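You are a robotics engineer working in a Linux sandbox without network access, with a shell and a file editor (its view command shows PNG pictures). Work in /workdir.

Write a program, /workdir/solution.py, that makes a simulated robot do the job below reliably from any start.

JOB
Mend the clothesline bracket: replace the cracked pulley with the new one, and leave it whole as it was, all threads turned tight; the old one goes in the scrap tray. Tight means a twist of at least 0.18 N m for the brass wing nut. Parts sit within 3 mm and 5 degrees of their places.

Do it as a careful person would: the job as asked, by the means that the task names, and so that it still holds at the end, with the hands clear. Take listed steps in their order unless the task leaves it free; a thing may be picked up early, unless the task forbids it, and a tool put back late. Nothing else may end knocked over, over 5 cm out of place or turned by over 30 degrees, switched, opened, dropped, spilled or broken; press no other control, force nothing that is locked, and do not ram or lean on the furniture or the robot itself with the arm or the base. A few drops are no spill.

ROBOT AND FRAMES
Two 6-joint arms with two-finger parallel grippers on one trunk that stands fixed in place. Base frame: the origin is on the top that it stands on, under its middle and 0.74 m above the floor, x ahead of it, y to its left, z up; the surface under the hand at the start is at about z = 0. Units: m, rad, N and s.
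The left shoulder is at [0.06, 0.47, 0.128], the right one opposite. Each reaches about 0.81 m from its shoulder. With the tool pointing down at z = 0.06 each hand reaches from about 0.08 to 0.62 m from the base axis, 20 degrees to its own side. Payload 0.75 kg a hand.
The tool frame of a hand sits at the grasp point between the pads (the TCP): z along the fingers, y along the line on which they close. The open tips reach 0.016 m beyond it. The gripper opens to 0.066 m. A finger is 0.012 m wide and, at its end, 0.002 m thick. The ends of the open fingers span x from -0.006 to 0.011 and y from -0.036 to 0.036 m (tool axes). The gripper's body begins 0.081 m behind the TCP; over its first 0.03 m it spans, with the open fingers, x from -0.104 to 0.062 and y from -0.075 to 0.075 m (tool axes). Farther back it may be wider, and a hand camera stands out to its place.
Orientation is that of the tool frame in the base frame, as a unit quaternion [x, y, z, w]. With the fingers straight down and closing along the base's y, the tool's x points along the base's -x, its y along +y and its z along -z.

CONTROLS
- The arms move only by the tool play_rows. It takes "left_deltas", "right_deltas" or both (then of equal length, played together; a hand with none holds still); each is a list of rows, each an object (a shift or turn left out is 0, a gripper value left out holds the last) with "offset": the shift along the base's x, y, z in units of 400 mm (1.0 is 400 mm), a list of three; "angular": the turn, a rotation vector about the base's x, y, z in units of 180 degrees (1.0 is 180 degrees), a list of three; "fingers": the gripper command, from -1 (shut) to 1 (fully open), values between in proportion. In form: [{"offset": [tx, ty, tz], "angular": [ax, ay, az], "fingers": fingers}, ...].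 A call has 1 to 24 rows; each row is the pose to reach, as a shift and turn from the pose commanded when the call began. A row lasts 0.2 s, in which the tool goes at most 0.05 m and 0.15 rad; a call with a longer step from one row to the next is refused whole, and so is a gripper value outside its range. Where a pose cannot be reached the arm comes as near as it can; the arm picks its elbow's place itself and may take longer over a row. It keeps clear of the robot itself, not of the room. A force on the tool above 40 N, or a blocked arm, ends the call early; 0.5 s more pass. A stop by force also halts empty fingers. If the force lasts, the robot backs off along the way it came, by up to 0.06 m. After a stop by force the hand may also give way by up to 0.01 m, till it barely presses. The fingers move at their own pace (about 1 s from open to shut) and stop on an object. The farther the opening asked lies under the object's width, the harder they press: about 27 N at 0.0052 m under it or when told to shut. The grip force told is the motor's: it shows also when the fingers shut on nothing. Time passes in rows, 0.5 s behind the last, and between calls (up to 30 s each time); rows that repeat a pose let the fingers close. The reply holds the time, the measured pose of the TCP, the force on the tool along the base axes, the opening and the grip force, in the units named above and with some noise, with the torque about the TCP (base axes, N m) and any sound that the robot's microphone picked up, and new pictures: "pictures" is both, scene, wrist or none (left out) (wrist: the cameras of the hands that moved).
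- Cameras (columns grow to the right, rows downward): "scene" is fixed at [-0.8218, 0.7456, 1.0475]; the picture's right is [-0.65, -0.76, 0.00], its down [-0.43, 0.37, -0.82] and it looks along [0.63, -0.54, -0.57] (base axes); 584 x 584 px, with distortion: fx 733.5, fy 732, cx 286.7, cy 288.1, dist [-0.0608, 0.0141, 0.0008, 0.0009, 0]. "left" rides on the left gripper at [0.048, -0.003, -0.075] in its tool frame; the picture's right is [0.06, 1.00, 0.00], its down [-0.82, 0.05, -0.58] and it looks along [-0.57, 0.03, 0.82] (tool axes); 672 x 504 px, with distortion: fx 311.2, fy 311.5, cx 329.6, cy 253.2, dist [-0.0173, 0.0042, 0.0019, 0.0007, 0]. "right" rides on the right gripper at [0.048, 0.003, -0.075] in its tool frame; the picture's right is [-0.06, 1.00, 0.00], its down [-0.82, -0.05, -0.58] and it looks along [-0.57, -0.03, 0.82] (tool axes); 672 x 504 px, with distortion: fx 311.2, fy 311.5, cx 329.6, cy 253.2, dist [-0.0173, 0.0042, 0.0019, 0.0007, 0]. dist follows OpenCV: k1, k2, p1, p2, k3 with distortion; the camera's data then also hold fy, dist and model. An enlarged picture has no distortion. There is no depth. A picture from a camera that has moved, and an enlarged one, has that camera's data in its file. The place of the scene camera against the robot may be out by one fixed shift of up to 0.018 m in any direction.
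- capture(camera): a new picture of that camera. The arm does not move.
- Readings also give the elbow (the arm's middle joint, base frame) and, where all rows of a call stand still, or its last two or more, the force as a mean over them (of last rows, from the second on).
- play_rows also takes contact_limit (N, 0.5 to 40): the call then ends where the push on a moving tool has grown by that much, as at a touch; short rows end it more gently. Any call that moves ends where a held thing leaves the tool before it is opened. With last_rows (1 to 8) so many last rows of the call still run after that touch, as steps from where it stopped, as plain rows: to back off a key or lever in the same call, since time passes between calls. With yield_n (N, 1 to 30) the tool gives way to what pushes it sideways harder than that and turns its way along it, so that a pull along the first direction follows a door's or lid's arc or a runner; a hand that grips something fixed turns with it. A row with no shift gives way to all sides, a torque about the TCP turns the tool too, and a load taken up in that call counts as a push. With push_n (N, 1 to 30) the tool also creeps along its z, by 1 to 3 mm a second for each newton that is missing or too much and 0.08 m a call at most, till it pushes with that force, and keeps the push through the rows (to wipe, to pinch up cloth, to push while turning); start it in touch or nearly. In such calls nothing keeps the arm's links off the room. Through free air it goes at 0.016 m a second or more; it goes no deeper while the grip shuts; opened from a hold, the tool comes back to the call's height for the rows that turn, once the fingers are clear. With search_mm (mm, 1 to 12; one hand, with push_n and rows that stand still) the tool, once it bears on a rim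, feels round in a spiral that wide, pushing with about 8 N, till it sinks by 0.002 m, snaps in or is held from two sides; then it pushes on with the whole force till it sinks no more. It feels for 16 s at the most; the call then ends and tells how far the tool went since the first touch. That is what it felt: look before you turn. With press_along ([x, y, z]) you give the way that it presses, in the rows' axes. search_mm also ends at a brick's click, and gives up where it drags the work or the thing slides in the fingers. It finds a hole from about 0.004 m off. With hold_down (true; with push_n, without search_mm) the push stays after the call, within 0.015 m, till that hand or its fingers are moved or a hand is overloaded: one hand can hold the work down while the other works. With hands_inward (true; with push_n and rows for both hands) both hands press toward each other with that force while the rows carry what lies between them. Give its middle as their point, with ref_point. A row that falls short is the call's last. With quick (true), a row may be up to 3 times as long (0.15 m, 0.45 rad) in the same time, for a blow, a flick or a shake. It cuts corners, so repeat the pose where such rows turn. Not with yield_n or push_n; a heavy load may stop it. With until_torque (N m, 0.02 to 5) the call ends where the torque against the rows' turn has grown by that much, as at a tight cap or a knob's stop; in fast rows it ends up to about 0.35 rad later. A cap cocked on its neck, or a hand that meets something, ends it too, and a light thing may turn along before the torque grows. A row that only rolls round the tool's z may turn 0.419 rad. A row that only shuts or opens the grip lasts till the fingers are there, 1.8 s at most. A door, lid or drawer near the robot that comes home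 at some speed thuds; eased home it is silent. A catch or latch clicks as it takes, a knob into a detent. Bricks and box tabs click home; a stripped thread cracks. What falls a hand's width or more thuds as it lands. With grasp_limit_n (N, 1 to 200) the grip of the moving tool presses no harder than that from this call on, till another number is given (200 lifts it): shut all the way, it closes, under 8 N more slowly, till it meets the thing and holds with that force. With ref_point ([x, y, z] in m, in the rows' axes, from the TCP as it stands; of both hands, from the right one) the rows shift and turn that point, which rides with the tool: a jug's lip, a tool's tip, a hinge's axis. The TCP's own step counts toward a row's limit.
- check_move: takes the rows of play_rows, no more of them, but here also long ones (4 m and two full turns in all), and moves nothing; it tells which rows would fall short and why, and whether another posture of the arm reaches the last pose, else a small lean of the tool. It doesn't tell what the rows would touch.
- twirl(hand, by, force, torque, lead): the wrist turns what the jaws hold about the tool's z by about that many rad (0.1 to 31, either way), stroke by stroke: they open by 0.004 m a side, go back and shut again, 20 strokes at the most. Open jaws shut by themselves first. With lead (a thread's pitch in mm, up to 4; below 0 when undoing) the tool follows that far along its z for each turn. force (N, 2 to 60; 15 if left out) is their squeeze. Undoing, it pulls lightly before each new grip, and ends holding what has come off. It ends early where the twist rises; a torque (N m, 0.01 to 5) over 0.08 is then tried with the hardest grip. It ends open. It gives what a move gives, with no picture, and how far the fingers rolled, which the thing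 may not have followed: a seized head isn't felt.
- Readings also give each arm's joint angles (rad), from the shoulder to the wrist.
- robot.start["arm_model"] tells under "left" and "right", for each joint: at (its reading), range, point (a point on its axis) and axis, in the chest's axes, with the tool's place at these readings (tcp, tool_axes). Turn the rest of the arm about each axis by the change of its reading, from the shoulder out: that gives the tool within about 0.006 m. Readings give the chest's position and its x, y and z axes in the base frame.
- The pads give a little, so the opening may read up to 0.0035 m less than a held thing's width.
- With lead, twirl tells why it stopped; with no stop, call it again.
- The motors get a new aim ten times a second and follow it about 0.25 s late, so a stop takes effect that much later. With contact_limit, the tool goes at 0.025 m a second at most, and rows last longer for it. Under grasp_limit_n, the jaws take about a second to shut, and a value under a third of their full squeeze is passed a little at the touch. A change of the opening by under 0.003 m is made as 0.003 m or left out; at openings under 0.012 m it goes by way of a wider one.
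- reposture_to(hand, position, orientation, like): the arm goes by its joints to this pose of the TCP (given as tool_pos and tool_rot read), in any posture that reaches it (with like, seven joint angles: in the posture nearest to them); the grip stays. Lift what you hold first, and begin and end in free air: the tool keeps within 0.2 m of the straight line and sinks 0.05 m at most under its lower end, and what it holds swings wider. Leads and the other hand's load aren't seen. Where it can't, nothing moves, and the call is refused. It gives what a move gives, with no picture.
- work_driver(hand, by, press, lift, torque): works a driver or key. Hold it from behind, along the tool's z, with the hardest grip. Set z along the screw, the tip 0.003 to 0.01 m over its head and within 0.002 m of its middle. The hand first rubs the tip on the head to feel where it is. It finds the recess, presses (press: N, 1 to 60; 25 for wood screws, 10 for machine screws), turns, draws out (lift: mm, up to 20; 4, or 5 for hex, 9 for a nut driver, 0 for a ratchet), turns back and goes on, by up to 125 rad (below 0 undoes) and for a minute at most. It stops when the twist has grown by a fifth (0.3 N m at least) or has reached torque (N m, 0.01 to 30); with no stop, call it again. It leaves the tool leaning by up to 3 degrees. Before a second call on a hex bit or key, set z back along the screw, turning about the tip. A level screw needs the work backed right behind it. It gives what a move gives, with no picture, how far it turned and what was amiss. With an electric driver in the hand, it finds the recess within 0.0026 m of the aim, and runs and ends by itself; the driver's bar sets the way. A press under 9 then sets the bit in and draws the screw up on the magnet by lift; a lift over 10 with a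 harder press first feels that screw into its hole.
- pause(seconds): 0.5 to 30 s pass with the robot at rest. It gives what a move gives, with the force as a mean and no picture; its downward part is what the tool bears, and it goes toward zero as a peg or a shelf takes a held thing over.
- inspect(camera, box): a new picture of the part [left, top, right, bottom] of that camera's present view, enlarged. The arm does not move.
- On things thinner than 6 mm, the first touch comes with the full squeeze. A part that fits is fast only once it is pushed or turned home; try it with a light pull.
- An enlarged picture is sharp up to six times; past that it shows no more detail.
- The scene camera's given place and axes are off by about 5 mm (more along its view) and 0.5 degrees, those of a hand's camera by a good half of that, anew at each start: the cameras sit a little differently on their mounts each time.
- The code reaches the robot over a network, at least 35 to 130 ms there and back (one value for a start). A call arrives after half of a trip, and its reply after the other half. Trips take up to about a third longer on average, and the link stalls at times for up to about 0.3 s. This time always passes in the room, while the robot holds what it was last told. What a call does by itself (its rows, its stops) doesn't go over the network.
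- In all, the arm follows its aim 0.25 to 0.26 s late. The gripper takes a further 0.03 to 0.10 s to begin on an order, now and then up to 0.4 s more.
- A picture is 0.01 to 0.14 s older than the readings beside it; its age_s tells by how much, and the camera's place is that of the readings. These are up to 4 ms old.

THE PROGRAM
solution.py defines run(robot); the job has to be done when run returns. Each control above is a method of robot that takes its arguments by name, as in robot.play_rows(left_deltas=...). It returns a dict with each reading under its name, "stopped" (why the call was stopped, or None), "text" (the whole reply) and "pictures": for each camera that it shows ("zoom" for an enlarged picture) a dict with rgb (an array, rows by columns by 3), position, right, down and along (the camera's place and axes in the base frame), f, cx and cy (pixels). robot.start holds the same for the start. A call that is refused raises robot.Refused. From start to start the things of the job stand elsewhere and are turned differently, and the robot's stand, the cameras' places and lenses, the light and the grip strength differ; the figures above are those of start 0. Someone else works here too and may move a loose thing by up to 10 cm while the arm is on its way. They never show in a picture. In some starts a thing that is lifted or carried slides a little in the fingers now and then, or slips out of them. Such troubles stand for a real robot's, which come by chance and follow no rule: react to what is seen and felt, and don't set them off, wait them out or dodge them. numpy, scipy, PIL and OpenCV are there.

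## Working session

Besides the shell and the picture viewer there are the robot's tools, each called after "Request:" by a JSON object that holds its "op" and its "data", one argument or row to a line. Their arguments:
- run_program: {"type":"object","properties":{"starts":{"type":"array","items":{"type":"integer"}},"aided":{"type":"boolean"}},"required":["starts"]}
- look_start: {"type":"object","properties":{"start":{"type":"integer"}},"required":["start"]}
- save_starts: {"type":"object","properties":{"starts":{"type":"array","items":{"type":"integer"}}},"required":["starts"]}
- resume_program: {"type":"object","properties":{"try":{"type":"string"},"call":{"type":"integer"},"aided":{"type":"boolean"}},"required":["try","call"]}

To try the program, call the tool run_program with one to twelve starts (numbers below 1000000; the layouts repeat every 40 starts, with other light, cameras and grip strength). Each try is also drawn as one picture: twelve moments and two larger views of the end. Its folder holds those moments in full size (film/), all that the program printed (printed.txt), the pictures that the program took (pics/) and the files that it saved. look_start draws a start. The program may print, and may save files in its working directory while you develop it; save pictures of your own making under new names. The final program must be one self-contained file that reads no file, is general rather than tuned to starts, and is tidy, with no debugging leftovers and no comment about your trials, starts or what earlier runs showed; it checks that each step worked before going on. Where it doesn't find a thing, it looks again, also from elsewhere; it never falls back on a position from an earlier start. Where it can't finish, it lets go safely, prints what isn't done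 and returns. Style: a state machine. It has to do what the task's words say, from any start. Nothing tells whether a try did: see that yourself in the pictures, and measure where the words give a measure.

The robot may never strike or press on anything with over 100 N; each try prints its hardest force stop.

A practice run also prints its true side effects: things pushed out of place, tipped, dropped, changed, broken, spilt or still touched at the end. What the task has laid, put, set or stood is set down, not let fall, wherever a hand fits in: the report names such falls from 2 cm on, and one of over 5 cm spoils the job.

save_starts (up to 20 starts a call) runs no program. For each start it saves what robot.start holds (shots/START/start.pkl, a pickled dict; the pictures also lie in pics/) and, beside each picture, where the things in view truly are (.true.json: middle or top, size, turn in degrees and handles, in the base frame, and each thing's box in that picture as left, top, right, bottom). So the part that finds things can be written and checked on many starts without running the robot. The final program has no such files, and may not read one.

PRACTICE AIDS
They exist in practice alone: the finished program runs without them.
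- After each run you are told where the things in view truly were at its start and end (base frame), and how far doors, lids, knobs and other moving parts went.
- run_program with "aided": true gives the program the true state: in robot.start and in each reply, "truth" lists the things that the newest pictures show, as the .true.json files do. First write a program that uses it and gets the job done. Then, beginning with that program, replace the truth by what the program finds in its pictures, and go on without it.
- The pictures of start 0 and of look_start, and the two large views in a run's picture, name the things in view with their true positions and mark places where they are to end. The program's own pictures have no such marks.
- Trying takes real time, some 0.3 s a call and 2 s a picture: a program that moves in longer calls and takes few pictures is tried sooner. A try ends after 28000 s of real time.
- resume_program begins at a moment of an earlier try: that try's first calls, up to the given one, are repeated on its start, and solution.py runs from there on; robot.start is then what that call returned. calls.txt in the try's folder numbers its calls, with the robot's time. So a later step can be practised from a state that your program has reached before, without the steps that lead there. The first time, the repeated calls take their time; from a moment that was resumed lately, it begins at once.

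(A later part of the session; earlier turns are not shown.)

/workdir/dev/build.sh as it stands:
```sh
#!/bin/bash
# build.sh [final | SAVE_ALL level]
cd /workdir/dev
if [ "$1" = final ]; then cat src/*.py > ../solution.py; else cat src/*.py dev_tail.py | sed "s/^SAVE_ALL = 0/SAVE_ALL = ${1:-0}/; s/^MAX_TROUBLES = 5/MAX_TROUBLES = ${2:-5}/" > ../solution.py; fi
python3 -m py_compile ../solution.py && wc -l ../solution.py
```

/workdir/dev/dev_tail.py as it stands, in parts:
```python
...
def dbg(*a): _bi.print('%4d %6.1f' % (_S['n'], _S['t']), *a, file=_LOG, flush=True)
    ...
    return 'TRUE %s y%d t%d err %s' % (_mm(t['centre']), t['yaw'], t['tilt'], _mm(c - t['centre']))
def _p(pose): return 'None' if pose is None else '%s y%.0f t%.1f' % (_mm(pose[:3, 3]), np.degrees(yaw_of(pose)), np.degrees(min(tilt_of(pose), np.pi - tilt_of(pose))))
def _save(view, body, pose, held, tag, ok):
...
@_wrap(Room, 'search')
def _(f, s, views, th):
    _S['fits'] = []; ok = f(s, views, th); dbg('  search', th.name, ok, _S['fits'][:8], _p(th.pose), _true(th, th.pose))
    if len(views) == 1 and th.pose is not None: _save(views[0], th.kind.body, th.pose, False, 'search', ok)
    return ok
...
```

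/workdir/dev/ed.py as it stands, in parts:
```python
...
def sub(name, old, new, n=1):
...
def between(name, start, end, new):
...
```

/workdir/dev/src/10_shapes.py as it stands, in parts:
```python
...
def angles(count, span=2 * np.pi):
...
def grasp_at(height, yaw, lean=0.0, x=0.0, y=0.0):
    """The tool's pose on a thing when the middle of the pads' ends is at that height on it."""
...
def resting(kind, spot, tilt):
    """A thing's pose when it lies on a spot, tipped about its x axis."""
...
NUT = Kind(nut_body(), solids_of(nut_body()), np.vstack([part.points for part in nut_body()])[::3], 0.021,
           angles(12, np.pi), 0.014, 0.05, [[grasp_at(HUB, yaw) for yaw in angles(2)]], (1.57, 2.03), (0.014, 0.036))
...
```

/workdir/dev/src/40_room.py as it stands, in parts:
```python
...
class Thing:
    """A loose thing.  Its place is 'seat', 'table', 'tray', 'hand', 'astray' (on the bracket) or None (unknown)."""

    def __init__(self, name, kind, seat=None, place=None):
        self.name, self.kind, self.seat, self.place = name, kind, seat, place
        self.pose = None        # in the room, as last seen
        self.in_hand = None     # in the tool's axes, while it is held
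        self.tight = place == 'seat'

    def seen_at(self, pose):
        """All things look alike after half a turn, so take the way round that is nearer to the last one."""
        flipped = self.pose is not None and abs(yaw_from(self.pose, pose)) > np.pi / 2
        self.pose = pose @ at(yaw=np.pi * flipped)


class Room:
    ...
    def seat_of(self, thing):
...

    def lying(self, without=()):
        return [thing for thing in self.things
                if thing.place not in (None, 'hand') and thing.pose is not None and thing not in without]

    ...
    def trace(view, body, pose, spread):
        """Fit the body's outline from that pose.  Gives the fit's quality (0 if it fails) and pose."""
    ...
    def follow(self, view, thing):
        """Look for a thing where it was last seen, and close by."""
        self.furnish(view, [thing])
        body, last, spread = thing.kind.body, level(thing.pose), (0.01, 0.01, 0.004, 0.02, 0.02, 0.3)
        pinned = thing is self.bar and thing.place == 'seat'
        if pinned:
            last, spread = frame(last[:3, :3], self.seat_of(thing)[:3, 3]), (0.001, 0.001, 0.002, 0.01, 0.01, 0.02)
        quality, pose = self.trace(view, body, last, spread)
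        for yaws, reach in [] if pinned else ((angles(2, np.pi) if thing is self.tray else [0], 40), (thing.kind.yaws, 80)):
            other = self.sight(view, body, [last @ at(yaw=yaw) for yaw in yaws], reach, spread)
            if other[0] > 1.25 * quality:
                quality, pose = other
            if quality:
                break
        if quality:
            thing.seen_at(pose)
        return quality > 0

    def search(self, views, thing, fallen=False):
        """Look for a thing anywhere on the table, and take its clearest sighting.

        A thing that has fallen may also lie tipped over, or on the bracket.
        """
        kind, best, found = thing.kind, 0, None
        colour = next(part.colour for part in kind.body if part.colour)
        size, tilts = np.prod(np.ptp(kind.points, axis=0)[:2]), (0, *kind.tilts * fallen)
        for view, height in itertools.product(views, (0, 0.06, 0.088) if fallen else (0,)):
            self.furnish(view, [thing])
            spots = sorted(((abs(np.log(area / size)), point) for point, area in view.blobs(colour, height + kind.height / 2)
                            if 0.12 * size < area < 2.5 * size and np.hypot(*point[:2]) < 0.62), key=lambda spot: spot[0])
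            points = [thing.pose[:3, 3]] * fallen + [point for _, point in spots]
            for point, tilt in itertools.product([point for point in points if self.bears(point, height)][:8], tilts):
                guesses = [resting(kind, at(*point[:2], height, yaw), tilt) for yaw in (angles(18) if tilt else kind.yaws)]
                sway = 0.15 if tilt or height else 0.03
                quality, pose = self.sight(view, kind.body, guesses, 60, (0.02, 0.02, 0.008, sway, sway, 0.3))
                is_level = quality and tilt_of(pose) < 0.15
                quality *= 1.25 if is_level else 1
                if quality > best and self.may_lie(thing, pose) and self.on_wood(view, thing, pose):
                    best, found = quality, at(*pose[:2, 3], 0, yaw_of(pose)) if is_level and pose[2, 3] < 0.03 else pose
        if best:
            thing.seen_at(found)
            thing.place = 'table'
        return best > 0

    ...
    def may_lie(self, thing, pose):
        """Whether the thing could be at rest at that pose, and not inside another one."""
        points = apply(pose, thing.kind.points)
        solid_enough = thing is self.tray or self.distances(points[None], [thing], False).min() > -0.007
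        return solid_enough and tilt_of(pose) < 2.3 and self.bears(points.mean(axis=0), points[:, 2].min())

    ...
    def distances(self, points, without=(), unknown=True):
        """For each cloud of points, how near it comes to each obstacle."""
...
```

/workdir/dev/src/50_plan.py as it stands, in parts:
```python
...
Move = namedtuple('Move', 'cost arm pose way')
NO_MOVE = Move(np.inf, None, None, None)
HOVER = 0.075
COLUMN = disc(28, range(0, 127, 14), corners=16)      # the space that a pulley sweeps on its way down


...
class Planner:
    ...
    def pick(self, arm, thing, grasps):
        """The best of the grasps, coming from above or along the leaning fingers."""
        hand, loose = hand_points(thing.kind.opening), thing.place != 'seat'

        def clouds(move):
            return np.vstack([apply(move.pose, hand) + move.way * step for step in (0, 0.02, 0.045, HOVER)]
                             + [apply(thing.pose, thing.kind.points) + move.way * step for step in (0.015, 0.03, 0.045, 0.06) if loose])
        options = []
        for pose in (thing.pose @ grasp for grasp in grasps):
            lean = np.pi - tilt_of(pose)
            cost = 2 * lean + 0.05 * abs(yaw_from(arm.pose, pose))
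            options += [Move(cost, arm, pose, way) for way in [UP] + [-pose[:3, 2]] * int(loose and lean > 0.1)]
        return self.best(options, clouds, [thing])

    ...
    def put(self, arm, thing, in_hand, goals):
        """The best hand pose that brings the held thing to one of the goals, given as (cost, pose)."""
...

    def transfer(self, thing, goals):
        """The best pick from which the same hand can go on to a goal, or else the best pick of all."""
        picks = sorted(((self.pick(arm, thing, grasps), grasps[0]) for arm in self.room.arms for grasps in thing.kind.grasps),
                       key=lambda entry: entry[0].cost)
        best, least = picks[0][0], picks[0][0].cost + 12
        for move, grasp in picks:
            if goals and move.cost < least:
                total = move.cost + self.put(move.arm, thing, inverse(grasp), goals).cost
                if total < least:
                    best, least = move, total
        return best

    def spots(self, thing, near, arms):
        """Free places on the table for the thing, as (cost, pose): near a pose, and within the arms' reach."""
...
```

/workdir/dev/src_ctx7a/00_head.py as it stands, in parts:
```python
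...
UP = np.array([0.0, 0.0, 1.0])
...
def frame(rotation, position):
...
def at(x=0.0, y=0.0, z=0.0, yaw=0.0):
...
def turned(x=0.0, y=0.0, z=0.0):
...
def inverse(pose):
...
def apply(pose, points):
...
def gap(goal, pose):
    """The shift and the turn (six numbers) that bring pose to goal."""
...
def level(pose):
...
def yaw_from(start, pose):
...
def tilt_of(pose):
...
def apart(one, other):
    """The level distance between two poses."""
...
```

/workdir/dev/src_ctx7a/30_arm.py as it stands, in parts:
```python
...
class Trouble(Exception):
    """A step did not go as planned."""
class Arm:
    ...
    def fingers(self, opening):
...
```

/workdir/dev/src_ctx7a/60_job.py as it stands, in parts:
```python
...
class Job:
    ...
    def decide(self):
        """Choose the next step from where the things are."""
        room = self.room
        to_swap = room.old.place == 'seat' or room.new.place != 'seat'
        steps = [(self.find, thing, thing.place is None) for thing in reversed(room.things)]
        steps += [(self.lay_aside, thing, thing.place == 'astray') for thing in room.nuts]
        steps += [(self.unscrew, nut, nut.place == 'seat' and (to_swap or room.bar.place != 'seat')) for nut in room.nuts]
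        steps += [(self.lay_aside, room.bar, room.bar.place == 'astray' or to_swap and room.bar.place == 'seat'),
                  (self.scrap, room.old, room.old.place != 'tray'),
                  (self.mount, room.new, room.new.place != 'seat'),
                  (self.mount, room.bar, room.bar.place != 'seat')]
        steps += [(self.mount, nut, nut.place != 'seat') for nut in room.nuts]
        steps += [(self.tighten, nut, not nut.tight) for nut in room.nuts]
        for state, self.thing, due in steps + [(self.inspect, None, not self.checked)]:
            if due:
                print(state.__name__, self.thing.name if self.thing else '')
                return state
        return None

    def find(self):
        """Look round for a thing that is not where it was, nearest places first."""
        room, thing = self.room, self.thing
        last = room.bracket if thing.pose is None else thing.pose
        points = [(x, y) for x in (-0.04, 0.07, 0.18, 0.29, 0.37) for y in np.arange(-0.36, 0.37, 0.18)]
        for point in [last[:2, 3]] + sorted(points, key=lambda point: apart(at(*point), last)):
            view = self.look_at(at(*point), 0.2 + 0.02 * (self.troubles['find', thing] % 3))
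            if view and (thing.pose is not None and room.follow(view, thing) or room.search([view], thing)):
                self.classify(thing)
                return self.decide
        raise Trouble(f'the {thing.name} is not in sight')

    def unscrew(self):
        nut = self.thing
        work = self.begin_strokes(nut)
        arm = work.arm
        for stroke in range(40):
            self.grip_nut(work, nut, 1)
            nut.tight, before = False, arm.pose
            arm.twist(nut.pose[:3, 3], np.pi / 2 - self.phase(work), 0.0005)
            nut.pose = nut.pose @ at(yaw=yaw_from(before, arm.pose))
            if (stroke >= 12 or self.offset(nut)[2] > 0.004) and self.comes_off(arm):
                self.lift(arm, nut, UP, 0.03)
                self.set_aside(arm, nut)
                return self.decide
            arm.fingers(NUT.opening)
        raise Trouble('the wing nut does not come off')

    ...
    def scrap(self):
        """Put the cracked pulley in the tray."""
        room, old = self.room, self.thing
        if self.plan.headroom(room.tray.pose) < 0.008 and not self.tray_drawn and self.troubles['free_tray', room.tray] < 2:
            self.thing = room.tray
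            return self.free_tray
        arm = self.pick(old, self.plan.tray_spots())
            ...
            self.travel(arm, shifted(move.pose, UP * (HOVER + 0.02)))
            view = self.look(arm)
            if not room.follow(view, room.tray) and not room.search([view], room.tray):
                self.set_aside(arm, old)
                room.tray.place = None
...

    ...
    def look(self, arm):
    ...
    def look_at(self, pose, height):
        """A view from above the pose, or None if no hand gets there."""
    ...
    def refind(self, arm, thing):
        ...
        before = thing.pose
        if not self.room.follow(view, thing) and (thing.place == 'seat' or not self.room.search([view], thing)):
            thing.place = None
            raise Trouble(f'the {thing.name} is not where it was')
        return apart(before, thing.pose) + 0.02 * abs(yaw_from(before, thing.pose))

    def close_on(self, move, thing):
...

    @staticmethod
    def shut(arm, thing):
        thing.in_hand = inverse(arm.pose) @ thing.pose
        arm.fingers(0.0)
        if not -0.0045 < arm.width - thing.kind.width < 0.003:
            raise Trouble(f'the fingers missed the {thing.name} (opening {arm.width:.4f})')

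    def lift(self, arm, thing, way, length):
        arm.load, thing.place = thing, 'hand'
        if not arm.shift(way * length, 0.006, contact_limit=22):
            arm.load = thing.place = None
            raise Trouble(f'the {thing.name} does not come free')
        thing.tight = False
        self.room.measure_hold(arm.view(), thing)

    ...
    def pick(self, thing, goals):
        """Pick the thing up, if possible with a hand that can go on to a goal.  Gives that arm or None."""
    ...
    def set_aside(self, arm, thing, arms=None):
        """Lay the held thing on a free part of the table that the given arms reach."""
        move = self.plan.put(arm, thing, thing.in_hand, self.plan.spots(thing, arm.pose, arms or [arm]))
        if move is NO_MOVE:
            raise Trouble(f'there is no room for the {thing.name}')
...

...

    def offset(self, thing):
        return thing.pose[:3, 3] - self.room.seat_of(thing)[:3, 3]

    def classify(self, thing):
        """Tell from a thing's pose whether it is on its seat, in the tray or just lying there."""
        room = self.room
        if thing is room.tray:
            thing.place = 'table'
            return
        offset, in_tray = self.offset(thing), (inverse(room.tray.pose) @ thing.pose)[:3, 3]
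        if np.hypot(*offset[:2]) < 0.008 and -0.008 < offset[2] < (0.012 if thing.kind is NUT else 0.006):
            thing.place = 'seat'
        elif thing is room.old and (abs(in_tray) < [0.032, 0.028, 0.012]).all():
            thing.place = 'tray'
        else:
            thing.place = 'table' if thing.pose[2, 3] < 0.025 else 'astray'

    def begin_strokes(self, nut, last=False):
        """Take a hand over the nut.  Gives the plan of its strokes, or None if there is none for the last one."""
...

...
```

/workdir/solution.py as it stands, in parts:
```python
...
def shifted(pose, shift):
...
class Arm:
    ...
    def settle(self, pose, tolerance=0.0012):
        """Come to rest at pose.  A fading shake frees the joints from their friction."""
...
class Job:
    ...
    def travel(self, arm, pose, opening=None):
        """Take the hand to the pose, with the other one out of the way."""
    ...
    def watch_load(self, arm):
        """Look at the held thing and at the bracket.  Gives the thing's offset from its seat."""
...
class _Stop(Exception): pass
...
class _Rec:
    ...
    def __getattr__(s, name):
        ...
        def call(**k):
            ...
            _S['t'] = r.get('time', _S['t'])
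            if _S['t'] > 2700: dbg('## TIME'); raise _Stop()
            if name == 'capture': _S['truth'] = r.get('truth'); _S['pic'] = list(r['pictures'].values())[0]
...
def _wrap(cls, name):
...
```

View /workdir/pics/v.png

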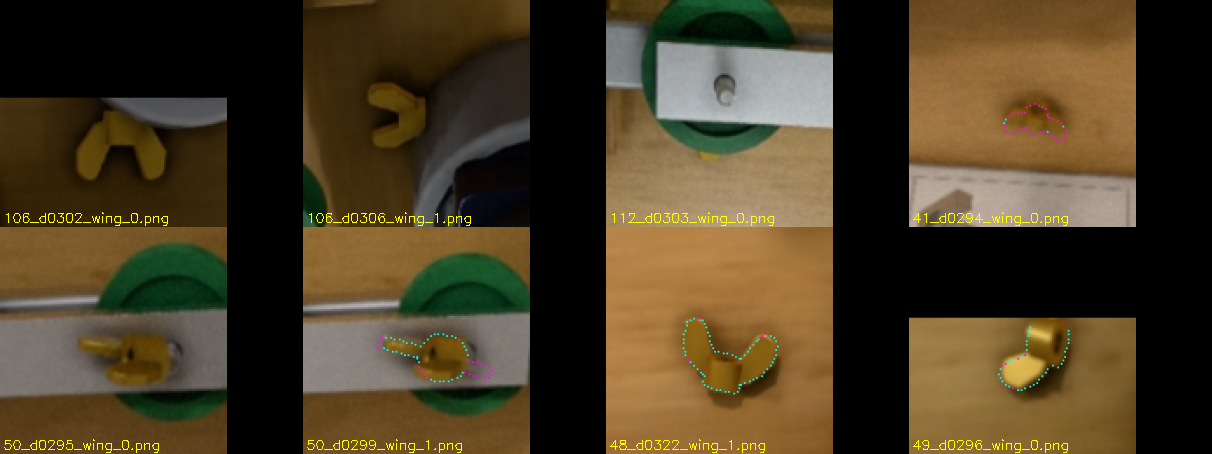

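```bash
cd /workdir/dev; python3 - <<'E'
from ed import *
sub('room', "self.distances(points[None], [thing], False).min() > -0.007", "self.distances(points[None], [thing], False)[0, 1:].min() > -0.007")
sub('room', """        body, last, spread = thing.kind.body, level(thing.pose), (0.01, 0.01, 0.004, 0.02, 0.02, 0.3)
        pinned = thing is self.bar and thing.place == 'seat'
        if pinned:
            last, spread = frame(last[:3, :3], self.seat_of(thing)[:3, 3]), (0.001, 0.001, 0.002, 0.01, 0.01, 0.02)
        quality, pose = self.trace(view, body, last, spread)
        for yaws, reach in [] if pinned else ((angles(2, np.pi) if thing is self.tray else [0], 40), (thing.kind.yaws, 80)):
""", """        body, last, spread = thing.kind.body, level(thing.pose), (0.01, 0.01, 0.004, 0.02, 0.02, 0.3)
        stages = [(angles(2, np.pi) if thing is self.tray else [0], 40), (thing.kind.yaws, 80)]
        if thing is self.bar and thing.place == 'seat':
            last, spread, stages = frame(last[:3, :3], self.seat_of(thing)[:3, 3]), (0.001, 0.001, 0.002, 0.01, 0.01, 0.02), []
        elif thing.place == 'astray':
            last, spread, stages = thing.pose, (0.01, 0.01, 0.004, 0.1, 0.1, 0.3), stages[:1]
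        quality, pose = self.trace(view, body, last, spread)
        for yaws, reach in stages:
""")
sub('room', """'astray' (on the bracket) or None""", """'astray' (tipped or on the bracket) or None""")
sub('room', """            thing.seen_at(found)
            thing.place = 'table'
""", """            thing.seen_at(found)
            self.classify(thing)
""")
sub('room', """    def lying(self, without=()):""", '''    def offset(self, thing):
        return thing.pose[:3, 3] - self.seat_of(thing)[:3, 3]

    def classify(self, thing):
        """Tell from a thing's pose whether it is on its seat, in the tray, on the table or astray."""
        thing.place = 'table' if thing.pose[2, 3] < 0.025 and tilt_of(thing.pose) < 0.2 else 'astray'
        if thing is self.tray or tilt_of(thing.pose) > 0.3:
            return
        offset = self.offset(thing)
        if np.hypot(*offset[:2]) < 0.008 and -0.008 < offset[2] < (0.012 if thing.kind is NUT else 0.006):
            thing.place = 'seat'
        elif thing is self.old and (abs(apply(inverse(self.tray.pose), thing.pose[:3, 3])) < [0.032, 0.028, 0.012]).all():
            thing.place = 'tray'

    def lying(self, without=()):''')
between('job', "    def offset(self, thing):", "    def begin_strokes(", "")
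sub('job', "self.offset(", "self.room.offset(", 0)
sub('job', "self.classify(", "self.room.classify(", 0)
sub('job', "                self.room.classify(thing)\n        self.checked", "                room.classify(thing)\n        self.checked")

# planner
sub('plan', "HOVER = 0.075\n", "HOVER = 0.075\nLEAN = 0.73         # the most that a hand may lean at the table\n")
sub('plan', """        for pose in (thing.pose @ grasp for grasp in grasps):
            lean = np.pi - tilt_of(pose)
            cost = 2 * lean + 0.05 * abs(yaw_from(arm.pose, pose))
            options += [Move(cost, arm, pose, way) for way in [UP] + [-pose[:3, 2]] * int(loose and lean > 0.1)]
""", """        for grasp in grasps:
            pose = thing.pose @ grasp
            lean = np.pi - tilt_of(pose)
            cost = 2 * lean + 8 * max(np.pi - tilt_of(grasp) - LEAN, 0) + 0.05 * abs(yaw_from(arm.pose, pose))
            if lean < LEAN + 0.1:
                options += [Move(cost, arm, pose, way) for way in [UP] + [-pose[:3, 2]] * int(loose and lean > 0.1)]
""")
sub('plan', """    def transfer(self, thing, goals):
        \"\"\"The best pick from which the same hand can go on to a goal, or else the best pick of all.\"\"\"
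        picks = sorted(((self.pick(arm, thing, grasps), grasps[0]) for arm in self.room.arms for grasps in thing.kind.grasps),
""", """    @staticmethod
    def grasps(thing):
        \"\"\"The thing's groups of grasps.  A tipped one is taken across its x axis, so that leaning stands it up.\"\"\"
        if tilt_of(thing.pose) < 0.6 or not thing.kind.tilts:
            return thing.kind.grasps
        tilt = np.arctan2(*thing.pose[2, 1:3])
        upright = at(z=thing.kind.girth[0]) @ turned(x=-tilt) @ at(z=0.002)
        return [[upright @ turned(x=lean) @ grasp_at(0, yaw) for yaw in (-np.pi / 2, np.pi / 2)] for lean in np.linspace(-LEAN, LEAN, 7)]

    def transfer(self, thing, goals):
        \"\"\"The best pick from which the same hand can go on to a goal, or else the best pick of all.\"\"\"
        picks = sorted(((self.pick(arm, thing, grasps), grasps[0]) for arm in self.room.arms for grasps in self.grasps(thing)),
""")

# job
sub('job', """        steps += [(self.lay_aside, room.bar, room.bar.place == 'astray' or to_swap and room.bar.place == 'seat'),
                  (self.scrap,""", """        steps += [(self.lay_aside, thing, thing.place == 'astray') for thing in (room.new, room.old, room.bar)]
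        steps += [(self.lay_aside, room.bar, to_swap and room.bar.place == 'seat'),
                  (self.scrap,""")
between('job', "    def find(self):", "    def unscrew(self):", '''    def find(self):
        """Look round for a thing that is not where it was, nearest places first, and then at it from close by."""
        room, thing = self.room, self.thing
        fallen = thing.pose is not None and thing is not room.tray
        last = room.bracket if thing.pose is None else thing.pose
        points = [(x, y) for x in (-0.04, 0.07, 0.18, 0.29, 0.37) for y in np.arange(-0.36, 0.37, 0.18)]
        for point in [last[:2, 3]] + sorted(points, key=lambda point: apart(at(*point), last)):
            view = self.look_at(at(*point), 0.2 + 0.02 * (self.troubles['find', thing] % 3))
            if view and (room.search([view], thing, fallen) or thing.pose is not None and room.follow(view, thing)):
                room.classify(thing)
                view = self.look_at(thing.pose, thing.pose[2, 3] + 0.1)
                if not view or room.search([view], thing, fallen) or room.follow(view, thing):
                    room.classify(thing)
                    return self.decide
                thing.pose, thing.place = last, None
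        raise Trouble(f'the {thing.name} is not in sight')

''')
sub('job', """        if not self.room.follow(view, thing) and (thing.place == 'seat' or not self.room.search([view], thing)):
            thing.place = None
            raise Trouble(f'the {thing.name} is not where it was')
        return apart(before, thing.pose) + 0.02 * abs(yaw_from(before, thing.pose))
""", """        if not room.follow(view, thing) and (thing.place == 'seat' or not room.search([view], thing, thing is not room.tray)):
            thing.place = None
            raise Trouble(f'the {thing.name} is not where it was')
        return apart(before, thing.pose) + 0.02 * np.linalg.norm(gap(before, thing.pose)[3:])
""")
sub('job', """        view = self.look(arm)
        before = thing.pose
""", """        room, view = self.room, self.look(arm)
        before = thing.pose
""")
sub('job', """        arm.fingers(0.0)
        if not -0.0045 < arm.width - thing.kind.width < 0.003:
""", """        arm.fingers(0.0)
        across = thing.kind.girth and abs(thing.in_hand[1, 0]) > 0.7
        if not -0.0045 < arm.width - (thing.kind.girth[1] if across else thing.kind.width) < 0.003:
""")
sub('job', """        \"\"\"Lay the held thing on a free part of the table that the given arms reach.\"\"\"
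        move = self.plan.put(arm, thing, thing.in_hand, self.plan.spots(thing, arm.pose, arms or [arm]))
""", """        \"\"\"Lay the held thing on a free part of the table that the given arms reach, as upright as it will go.\"\"\"
        lean = np.arctan2(thing.in_hand[2, 1], -thing.in_hand[2, 2])
        stance = resting(thing.kind, at(), np.clip(lean, -LEAN, LEAN) - lean)
        move = self.plan.put(arm, thing, thing.in_hand @ inverse(stance), self.plan.spots(thing, arm.pose, arms or [arm]))
""")
E
grep -n "def find" -A3 src/60_job.py | head -3; ./build.sh 1 12
```

```text
81:    def find(self):
82-        """Look round for a thing that is not where it was, nearest places first, and then at it from close by."""
83-        room, thing = self.room, self.thing
1705 ../solution.py
```

```bash
cd /workdir/dev; cat > dev_drop2.py <<'E'

# ---- dev: let each thing fall once, and leave the rest to the program's recovery
_R = np.random.default_rng(); _DROPPED = set()
def _drop(job, arm, th, length):
    _DROPPED.add(th); room = job.room
    off = np.r_[_R.normal(0, 0.003, 2), length + _R.uniform(0.005, 0.03)]
    arm.settle(shifted(level(arm.pose @ th.in_hand), room.seat_of(th)[:3, 3] + off - (arm.pose @ th.in_hand)[:3, 3]) @ inverse(th.in_hand), 0.003)
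    arm.load = None; arm.fingers(0.066); arm.fingers(0.0) if False else None; arm.load = th; arm.width = 0.0
    raise Trouble(f'DROPPED the {th.name}')
@_wrap(Job, 'set_aside')
def _(f, s, arm, th, arms=None):
    if th not in _DROPPED and th in s.room.nuts + [s.room.bar] and _R.random() < (0.8 if th.kind is NUT else 0.3) and apart(arm.pose, s.room.seat_of(th)) < 0.02: return _drop(s, arm, th, 0.0145 if th.kind is NUT else 0.0245)
    return f(s, arm, th, arms)
@_wrap(Job, 'pick')
def _(f, s, th, goals):
    seated = th.place == 'seat'; arm = f(s, th, goals)
    if arm and th is s.room.old and seated and th not in _DROPPED: _drop(s, arm, th, 0.027)
    return arm
@_wrap(Job, 'thread')
def _(f, s, arm, th, pose, length, rest):
    if th in _DROPPED or th is s.room.bar and _R.random() < 0.6: return f(s, arm, th, pose, length, rest)
    s.travel(arm, shifted(pose, UP * (length + 0.03))); s.watch_load(arm); _drop(s, arm, th, length)
@_wrap(Job, 'tighten')
def _(f, s): raise _Stop()
E
./build.sh 1 25; cat dev_drop2.py >> ../solution.py; sed -i "s/_S\['t'\] > 2700/_S['t'] > 4000/" ../solution.py; python3 -m py_compile ../solution.py
```

```text
1705 ../solution.py
```

Request:
{"op": "run_program", "data": {
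  "starts": [41,42,45,47,49,92],
  "aided": true
}}

```text
start 41: the program ran to its end; ended at 49 s after 36 calls; force stops 0; side effects: none; picture: runs/031_start41/film.png
truly, at the start (base frame, m): pulley middle [0.195, -0.015, 0.068], turned -90.0 degrees; pulley middle [0.233, -0.379, 0.009], turned 146.0 degrees; pulley middle [0.195, -0.195, 0.068], turned -90.0 degrees; keeper bar middle [0.195, -0.105, 0.083], turned -90.0 degrees; brass wing nut middle [0.195, -0.015, 0.099], turned -90.0 degrees; brass wing nut middle [0.195, -0.195, 0.099], turned -90.0 degrees; cracked pulley middle [0.195, -0.105, 0.068], turned -90.0 degrees; scrap tray top [0.23, 0.195, 0.004], turned -86.0 degrees; leaflet middle [0.453, -0.192, 0.133], turned -96.0 degrees; scrap tray middle [0.23, 0.195, 0.014], turned -86.0 degrees
truly, at the end (base frame, m): pulley middle [0.195, -0.015, 0.068], turned -90.0 degrees; pulley middle [0.233, -0.379, 0.009], turned 146.0 degrees; pulley middle [0.195, -0.195, 0.068], turned -90.0 degrees; keeper bar middle [0.195, -0.105, 0.083], turned -90.0 degrees; brass wing nut middle [0.195, -0.015, 0.099], turned -90.0 degrees; brass wing nut middle [0.195, -0.195, 0.099], turned -90.0 degrees; cracked pulley middle [0.195, -0.105, 0.068], turned -90.0 degrees; scrap tray top [0.23, 0.195, 0.004], turned -86.0 degrees; leaflet middle [0.453, -0.192, 0.133], turned -96.0 degrees; scrap tray middle [0.23, 0.195, 0.014], turned -86.0 degrees
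ine 1169, in survey
    room.search(views, thing)
    ~~~~~~~~~~~^^^^^^^^^^^^^^
  File "solution.py", line 1645, in <lambda>
    h = lambda *a, **k: g(f, *a, **k)
                        ~^^^^^^^^^^^^
  File "solution.py", line 1668, in _
    _S['fits'] = []; ok = f(s, views, th); dbg('  search', th.name, ok, _S['fits'][:8], _p(th.pose), _true(th, th.pose))
                          ~^^^^^^^^^^^^^^
  File "solution.py", line 844, in search
    points = [thing.pose[:3, 3]] * fallen + [point for _, point in spots]
              ~~~~~~~~~~^^^^^^^
TypeError: 'NoneType' object is not subscriptable

calls 36 time 49.3

start 42: the program ran to its end; ended at 49 s after 36 calls; force stops 0; side effects: none; picture: runs/031_start42/film.png
truly, at the start (base frame, m): pulley middle [0.195, -0.015, 0.068], turned -90.0 degrees; pulley middle [0.179, -0.377, 0.009], turned 133.0 degrees; pulley middle [0.195, -0.195, 0.068], turned -90.0 degrees; keeper bar middle [0.195, -0.105, 0.083], turned -90.0 degrees; brass wing nut middle [0.195, -0.015, 0.099], turned -90.0 degrees; brass wing nut middle [0.195, -0.195, 0.099], turned -90.0 degrees; cracked pulley middle [0.195, -0.105, 0.068], turned -90.0 degrees; scrap tray top [0.23, 0.195, 0.004], turned -86.0 degrees; leaflet middle [0.419, -0.163, 0.133], turned -83.0 degrees; scrap tray middle [0.23, 0.195, 0.014], turned -86.0 degrees
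truly, at the end (base frame, m): pulley middle [0.195, -0.015, 0.068], turned -90.0 degrees; pulley middle [0.179, -0.377, 0.009], turned 133.0 degrees; pulley middle [0.195, -0.195, 0.068], turned -90.0 degrees; keeper bar middle [0.195, -0.105, 0.083], turned -90.0 degrees; brass wing nut middle [0.195, -0.015, 0.099], turned -90.0 degrees; brass wing nut middle [0.195, -0.195, 0.099], turned -90.0 degrees; cracked pulley middle [0.195, -0.105, 0.068], turned -90.0 degrees; scrap tray top [0.23, 0.195, 0.004], turned -86.0 degrees; leaflet middle [0.419, -0.163, 0.133], turned -83.0 degrees; scrap tray middle [0.23, 0.195, 0.014], turned -86.0 degrees
ine 1169, in survey
    room.search(views, thing)
    ~~~~~~~~~~~^^^^^^^^^^^^^^
  File "solution.py", line 1645, in <lambda>
    h = lambda *a, **k: g(f, *a, **k)
                        ~^^^^^^^^^^^^
  File "solution.py", line 1668, in _
    _S['fits'] = []; ok = f(s, views, th); dbg('  search', th.name, ok, _S['fits'][:8], _p(th.pose), _true(th, th.pose))
                          ~^^^^^^^^^^^^^^
  File "solution.py", line 844, in search
    points = [thing.pose[:3, 3]] * fallen + [point for _, point in spots]
              ~~~~~~~~~~^^^^^^^
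TypeError: 'NoneType' object is not subscriptable

calls 36 time 48.5

start 45: the program ran to its end; ended at 51 s after 36 calls; force stops 0; side effects: none; picture: runs/031_start45/film.png
truly, at the start (base frame, m): pulley middle [0.195, -0.015, 0.068], turned -90.0 degrees; pulley middle [0.312, -0.244, 0.009], turned 135.0 degrees; pulley middle [0.195, -0.195, 0.068], turned -90.0 degrees; keeper bar middle [0.195, -0.105, 0.083], turned -90.0 degrees; brass wing nut middle [0.195, -0.015, 0.099], turned -90.0 degrees; brass wing nut middle [0.195, -0.195, 0.099], turned -90.0 degrees; cracked pulley middle [0.195, -0.105, 0.068], turned -90.0 degrees; scrap tray top [0.23, 0.195, 0.004], turned -86.0 degrees; leaflet middle [0.487, 0.026, 0.133], turned -85.0 degrees; scrap tray middle [0.23, 0.195, 0.014], turned -86.0 degrees
truly, at the end (base frame, m): pulley middle [0.195, -0.015, 0.068], turned -90.0 degrees; pulley middle [0.312, -0.244, 0.009], turned 135.0 degrees; pulley middle [0.195, -0.195, 0.068], turned -90.0 degrees; keeper bar middle [0.195, -0.105, 0.083], turned -90.0 degrees; brass wing nut middle [0.195, -0.015, 0.099], turned -90.0 degrees; brass wing nut middle [0.195, -0.195, 0.099], turned -90.0 degrees; cracked pulley middle [0.195, -0.105, 0.068], turned -90.0 degrees; scrap tray top [0.23, 0.195, 0.004], turned -86.0 degrees; scrap tray middle [0.23, 0.195, 0.014], turned -86.0 degrees
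ine 1169, in survey
    room.search(views, thing)
    ~~~~~~~~~~~^^^^^^^^^^^^^^
  File "solution.py", line 1645, in <lambda>
    h = lambda *a, **k: g(f, *a, **k)
                        ~^^^^^^^^^^^^
  File "solution.py", line 1668, in _
    _S['fits'] = []; ok = f(s, views, th); dbg('  search', th.name, ok, _S['fits'][:8], _p(th.pose), _true(th, th.pose))
                          ~^^^^^^^^^^^^^^
  File "solution.py", line 844, in search
    points = [thing.pose[:3, 3]] * fallen + [point for _, point in spots]
              ~~~~~~~~~~^^^^^^^
TypeError: 'NoneType' object is not subscriptable

calls 36 time 50.6

start 47: the program ran to its end; ended at 49 s after 36 calls; force stops 0; side effects: none; picture: runs/031_start47/film.png
truly, at the start (base frame, m): pulley middle [0.195, -0.015, 0.068], turned -90.0 degrees; pulley middle [0.171, -0.364, 0.009], turned 41.0 degrees; pulley middle [0.195, -0.195, 0.068], turned -90.0 degrees; keeper bar middle [0.195, -0.105, 0.083], turned -90.0 degrees; brass wing nut middle [0.195, -0.015, 0.099], turned -90.0 degrees; brass wing nut middle [0.195, -0.195, 0.099], turned -90.0 degrees; cracked pulley middle [0.195, -0.105, 0.068], turned -90.0 degrees; scrap tray top [0.23, 0.195, 0.004], turned -86.0 degrees; leaflet middle [0.52, -0.047, 0.133], turned -106.0 degrees; scrap tray middle [0.23, 0.195, 0.014], turned -86.0 degrees
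truly, at the end (base frame, m): pulley middle [0.195, -0.015, 0.068], turned -90.0 degrees; pulley middle [0.171, -0.364, 0.009], turned 41.0 degrees; pulley middle [0.195, -0.195, 0.068], turned -90.0 degrees; keeper bar middle [0.195, -0.105, 0.083], turned -90.0 degrees; brass wing nut middle [0.195, -0.015, 0.099], turned -90.0 degrees; brass wing nut middle [0.195, -0.195, 0.099], turned -90.0 degrees; cracked pulley middle [0.195, -0.105, 0.068], turned -90.0 degrees; scrap tray top [0.23, 0.195, 0.004], turned -86.0 degrees; scrap tray middle [0.23, 0.195, 0.014], turned -86.0 degrees
ine 1169, in survey
    room.search(views, thing)
    ~~~~~~~~~~~^^^^^^^^^^^^^^
  File "solution.py", line 1645, in <lambda>
    h = lambda *a, **k: g(f, *a, **k)
                        ~^^^^^^^^^^^^
  File "solution.py", line 1668, in _
    _S['fits'] = []; ok = f(s, views, th); dbg('  search', th.name, ok, _S['fits'][:8], _p(th.pose), _true(th, th.pose))
                          ~^^^^^^^^^^^^^^
  File "solution.py", line 844, in search
    points = [thing.pose[:3, 3]] * fallen + [point for _, point in spots]
              ~~~~~~~~~~^^^^^^^
TypeError: 'NoneType' object is not subscriptable

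calls 36 time 49.2

start 49: the program ran to its end; ended at 50 s after 36 calls; force stops 0; side effects: none; picture: runs/031_start49/film.png
truly, at the start (base frame, m): pulley middle [0.195, -0.015, 0.068], turned -90.0 degrees; pulley middle [0.099, -0.153, 0.009], turned 137.0 degrees; pulley middle [0.195, -0.195, 0.068], turned -90.0 degrees; keeper bar middle [0.195, -0.105, 0.083], turned -90.0 degrees; brass wing nut middle [0.195, -0.015, 0.099], turned -90.0 degrees; brass wing nut middle [0.195, -0.195, 0.099], turned -90.0 degrees; cracked pulley middle [0.195, -0.105, 0.068], turned -90.0 degrees; scrap tray top [0.23, 0.195, 0.004], turned -86.0 degrees; leaflet middle [0.49, -0.16, 0.133], turned -71.0 degrees; scrap tray middle [0.23, 0.195, 0.014], turned -86.0 degrees
truly, at the end (base frame, m): pulley middle [0.195, -0.015, 0.068], turned -90.0 degrees; pulley middle [0.099, -0.153, 0.009], turned 137.0 degrees; pulley middle [0.195, -0.195, 0.068], turned -90.0 degrees; keeper bar middle [0.195, -0.105, 0.083], turned -90.0 degrees; brass wing nut middle [0.195, -0.015, 0.099], turned -90.0 degrees; brass wing nut middle [0.195, -0.195, 0.099], turned -90.0 degrees; cracked pulley middle [0.195, -0.105, 0.068], turned -90.0 degrees; scrap tray top [0.23, 0.195, 0.004], turned -86.0 degrees; scrap tray middle [0.23, 0.195, 0.014], turned -86.0 degrees; leaflet middle [0.49, -0.16, 0.133], turned -71.0 degrees
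ine 1169, in survey
    room.search(views, thing)
    ~~~~~~~~~~~^^^^^^^^^^^^^^
  File "solution.py", line 1645, in <lambda>
    h = lambda *a, **k: g(f, *a, **k)
                        ~^^^^^^^^^^^^
  File "solution.py", line 1668, in _
    _S['fits'] = []; ok = f(s, views, th); dbg('  search', th.name, ok, _S['fits'][:8], _p(th.pose), _true(th, th.pose))
                          ~^^^^^^^^^^^^^^
  File "solution.py", line 844, in search
    points = [thing.pose[:3, 3]] * fallen + [point for _, point in spots]
              ~~~~~~~~~~^^^^^^^
TypeError: 'NoneType' object is not subscriptable

calls 36 time 49.8

start 92: the program ran to its end; ended at 50 s after 36 calls; force stops 0; side effects: none; picture: runs/031_start92/film.png
truly, at the start (base frame, m): pulley middle [0.295, -0.015, 0.068], turned -90.0 degrees; pulley middle [0.263, -0.407, 0.009], turned -49.0 degrees; pulley middle [0.295, -0.195, 0.068], turned -90.0 degrees; keeper bar middle [0.295, -0.105, 0.083], turned -90.0 degrees; brass wing nut middle [0.295, -0.015, 0.099], turned -90.0 degrees; brass wing nut middle [0.295, -0.195, 0.099], turned -90.0 degrees; cracked pulley middle [0.295, -0.105, 0.068], turned -90.0 degrees; scrap tray top [0.33, 0.195, 0.004], turned -86.0 degrees; scrap tray middle [0.33, 0.195, 0.014], turned -86.0 degrees; leaflet middle [0.593, -0.068, 0.133], turned -82.0 degrees
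truly, at the end (base frame, m): pulley middle [0.295, -0.015, 0.068], turned -90.0 degrees; pulley middle [0.263, -0.407, 0.009], turned -49.0 degrees; pulley middle [0.295, -0.195, 0.068], turned -90.0 degrees; keeper bar middle [0.295, -0.105, 0.083], turned -90.0 degrees; brass wing nut middle [0.295, -0.015, 0.099], turned -90.0 degrees; brass wing nut middle [0.295, -0.195, 0.099], turned -90.0 degrees; cracked pulley middle [0.295, -0.105, 0.068], turned -90.0 degrees; scrap tray top [0.33, 0.195, 0.004], turned -86.0 degrees; scrap tray middle [0.33, 0.195, 0.014], turned -86.0 degrees
ine 1169, in survey
    room.search(views, thing)
    ~~~~~~~~~~~^^^^^^^^^^^^^^
  File "solution.py", line 1645, in <lambda>
    h = lambda *a, **k: g(f, *a, **k)
                        ~^^^^^^^^^^^^
  File "solution.py", line 1668, in _
    _S['fits'] = []; ok = f(s, views, th); dbg('  search', th.name, ok, _S['fits'][:8], _p(th.pose), _true(th, th.pose))
                          ~^^^^^^^^^^^^^^
  File "solution.py", line 844, in search
    points = [thing.pose[:3, 3]] * fallen + [point for _, point in spots]
              ~~~~~~~~~~^^^^^^^
TypeError: 'NoneType' object is not subscriptable

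calls 36 time 49.9
```

```bash
cd /workdir/dev; python3 - <<'E'
from ed import *
sub('room', "points = [thing.pose[:3, 3]] * fallen + [point for _, point in spots]", "points = ([thing.pose[:3, 3]] if fallen else []) + [point for _, point in spots]")
sub('dev_tail.py', "def _(f, s, views, th):\n    _S['fits'] = []; ok = f(s, views, th); dbg('  search', th.name, ok, _S['fits'][:8], _p(th.pose),", "def _(f, s, views, th, *a):\n    _S['fits'] = []; ok = f(s, views, th, *a); dbg('  search', th.name, ok, th.place, _S['fit'], _p(th.pose),")
sub('dev_tail.py', "np.degrees(min(tilt_of(pose), np.pi - tilt_of(pose))))", "np.degrees(tilt_of(pose) if tilt_of(pose) < 2.3 else np.pi - tilt_of(pose)))")
E
cat > mkdrop.sh <<'E'
cd /workdir/dev; ./build.sh 1 25; cat dev_drop2.py >> ../solution.py; sed -i "s/_S\['t'\] > 2700/_S['t'] > 4000/" ../solution.py; python3 -m py_compile ../solution.py; python3 -m pyflakes ../solution.py 2>/dev/null | head; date
E
bash mkdrop.sh
```

```text
1705 ../solution.py
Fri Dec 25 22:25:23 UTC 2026
```

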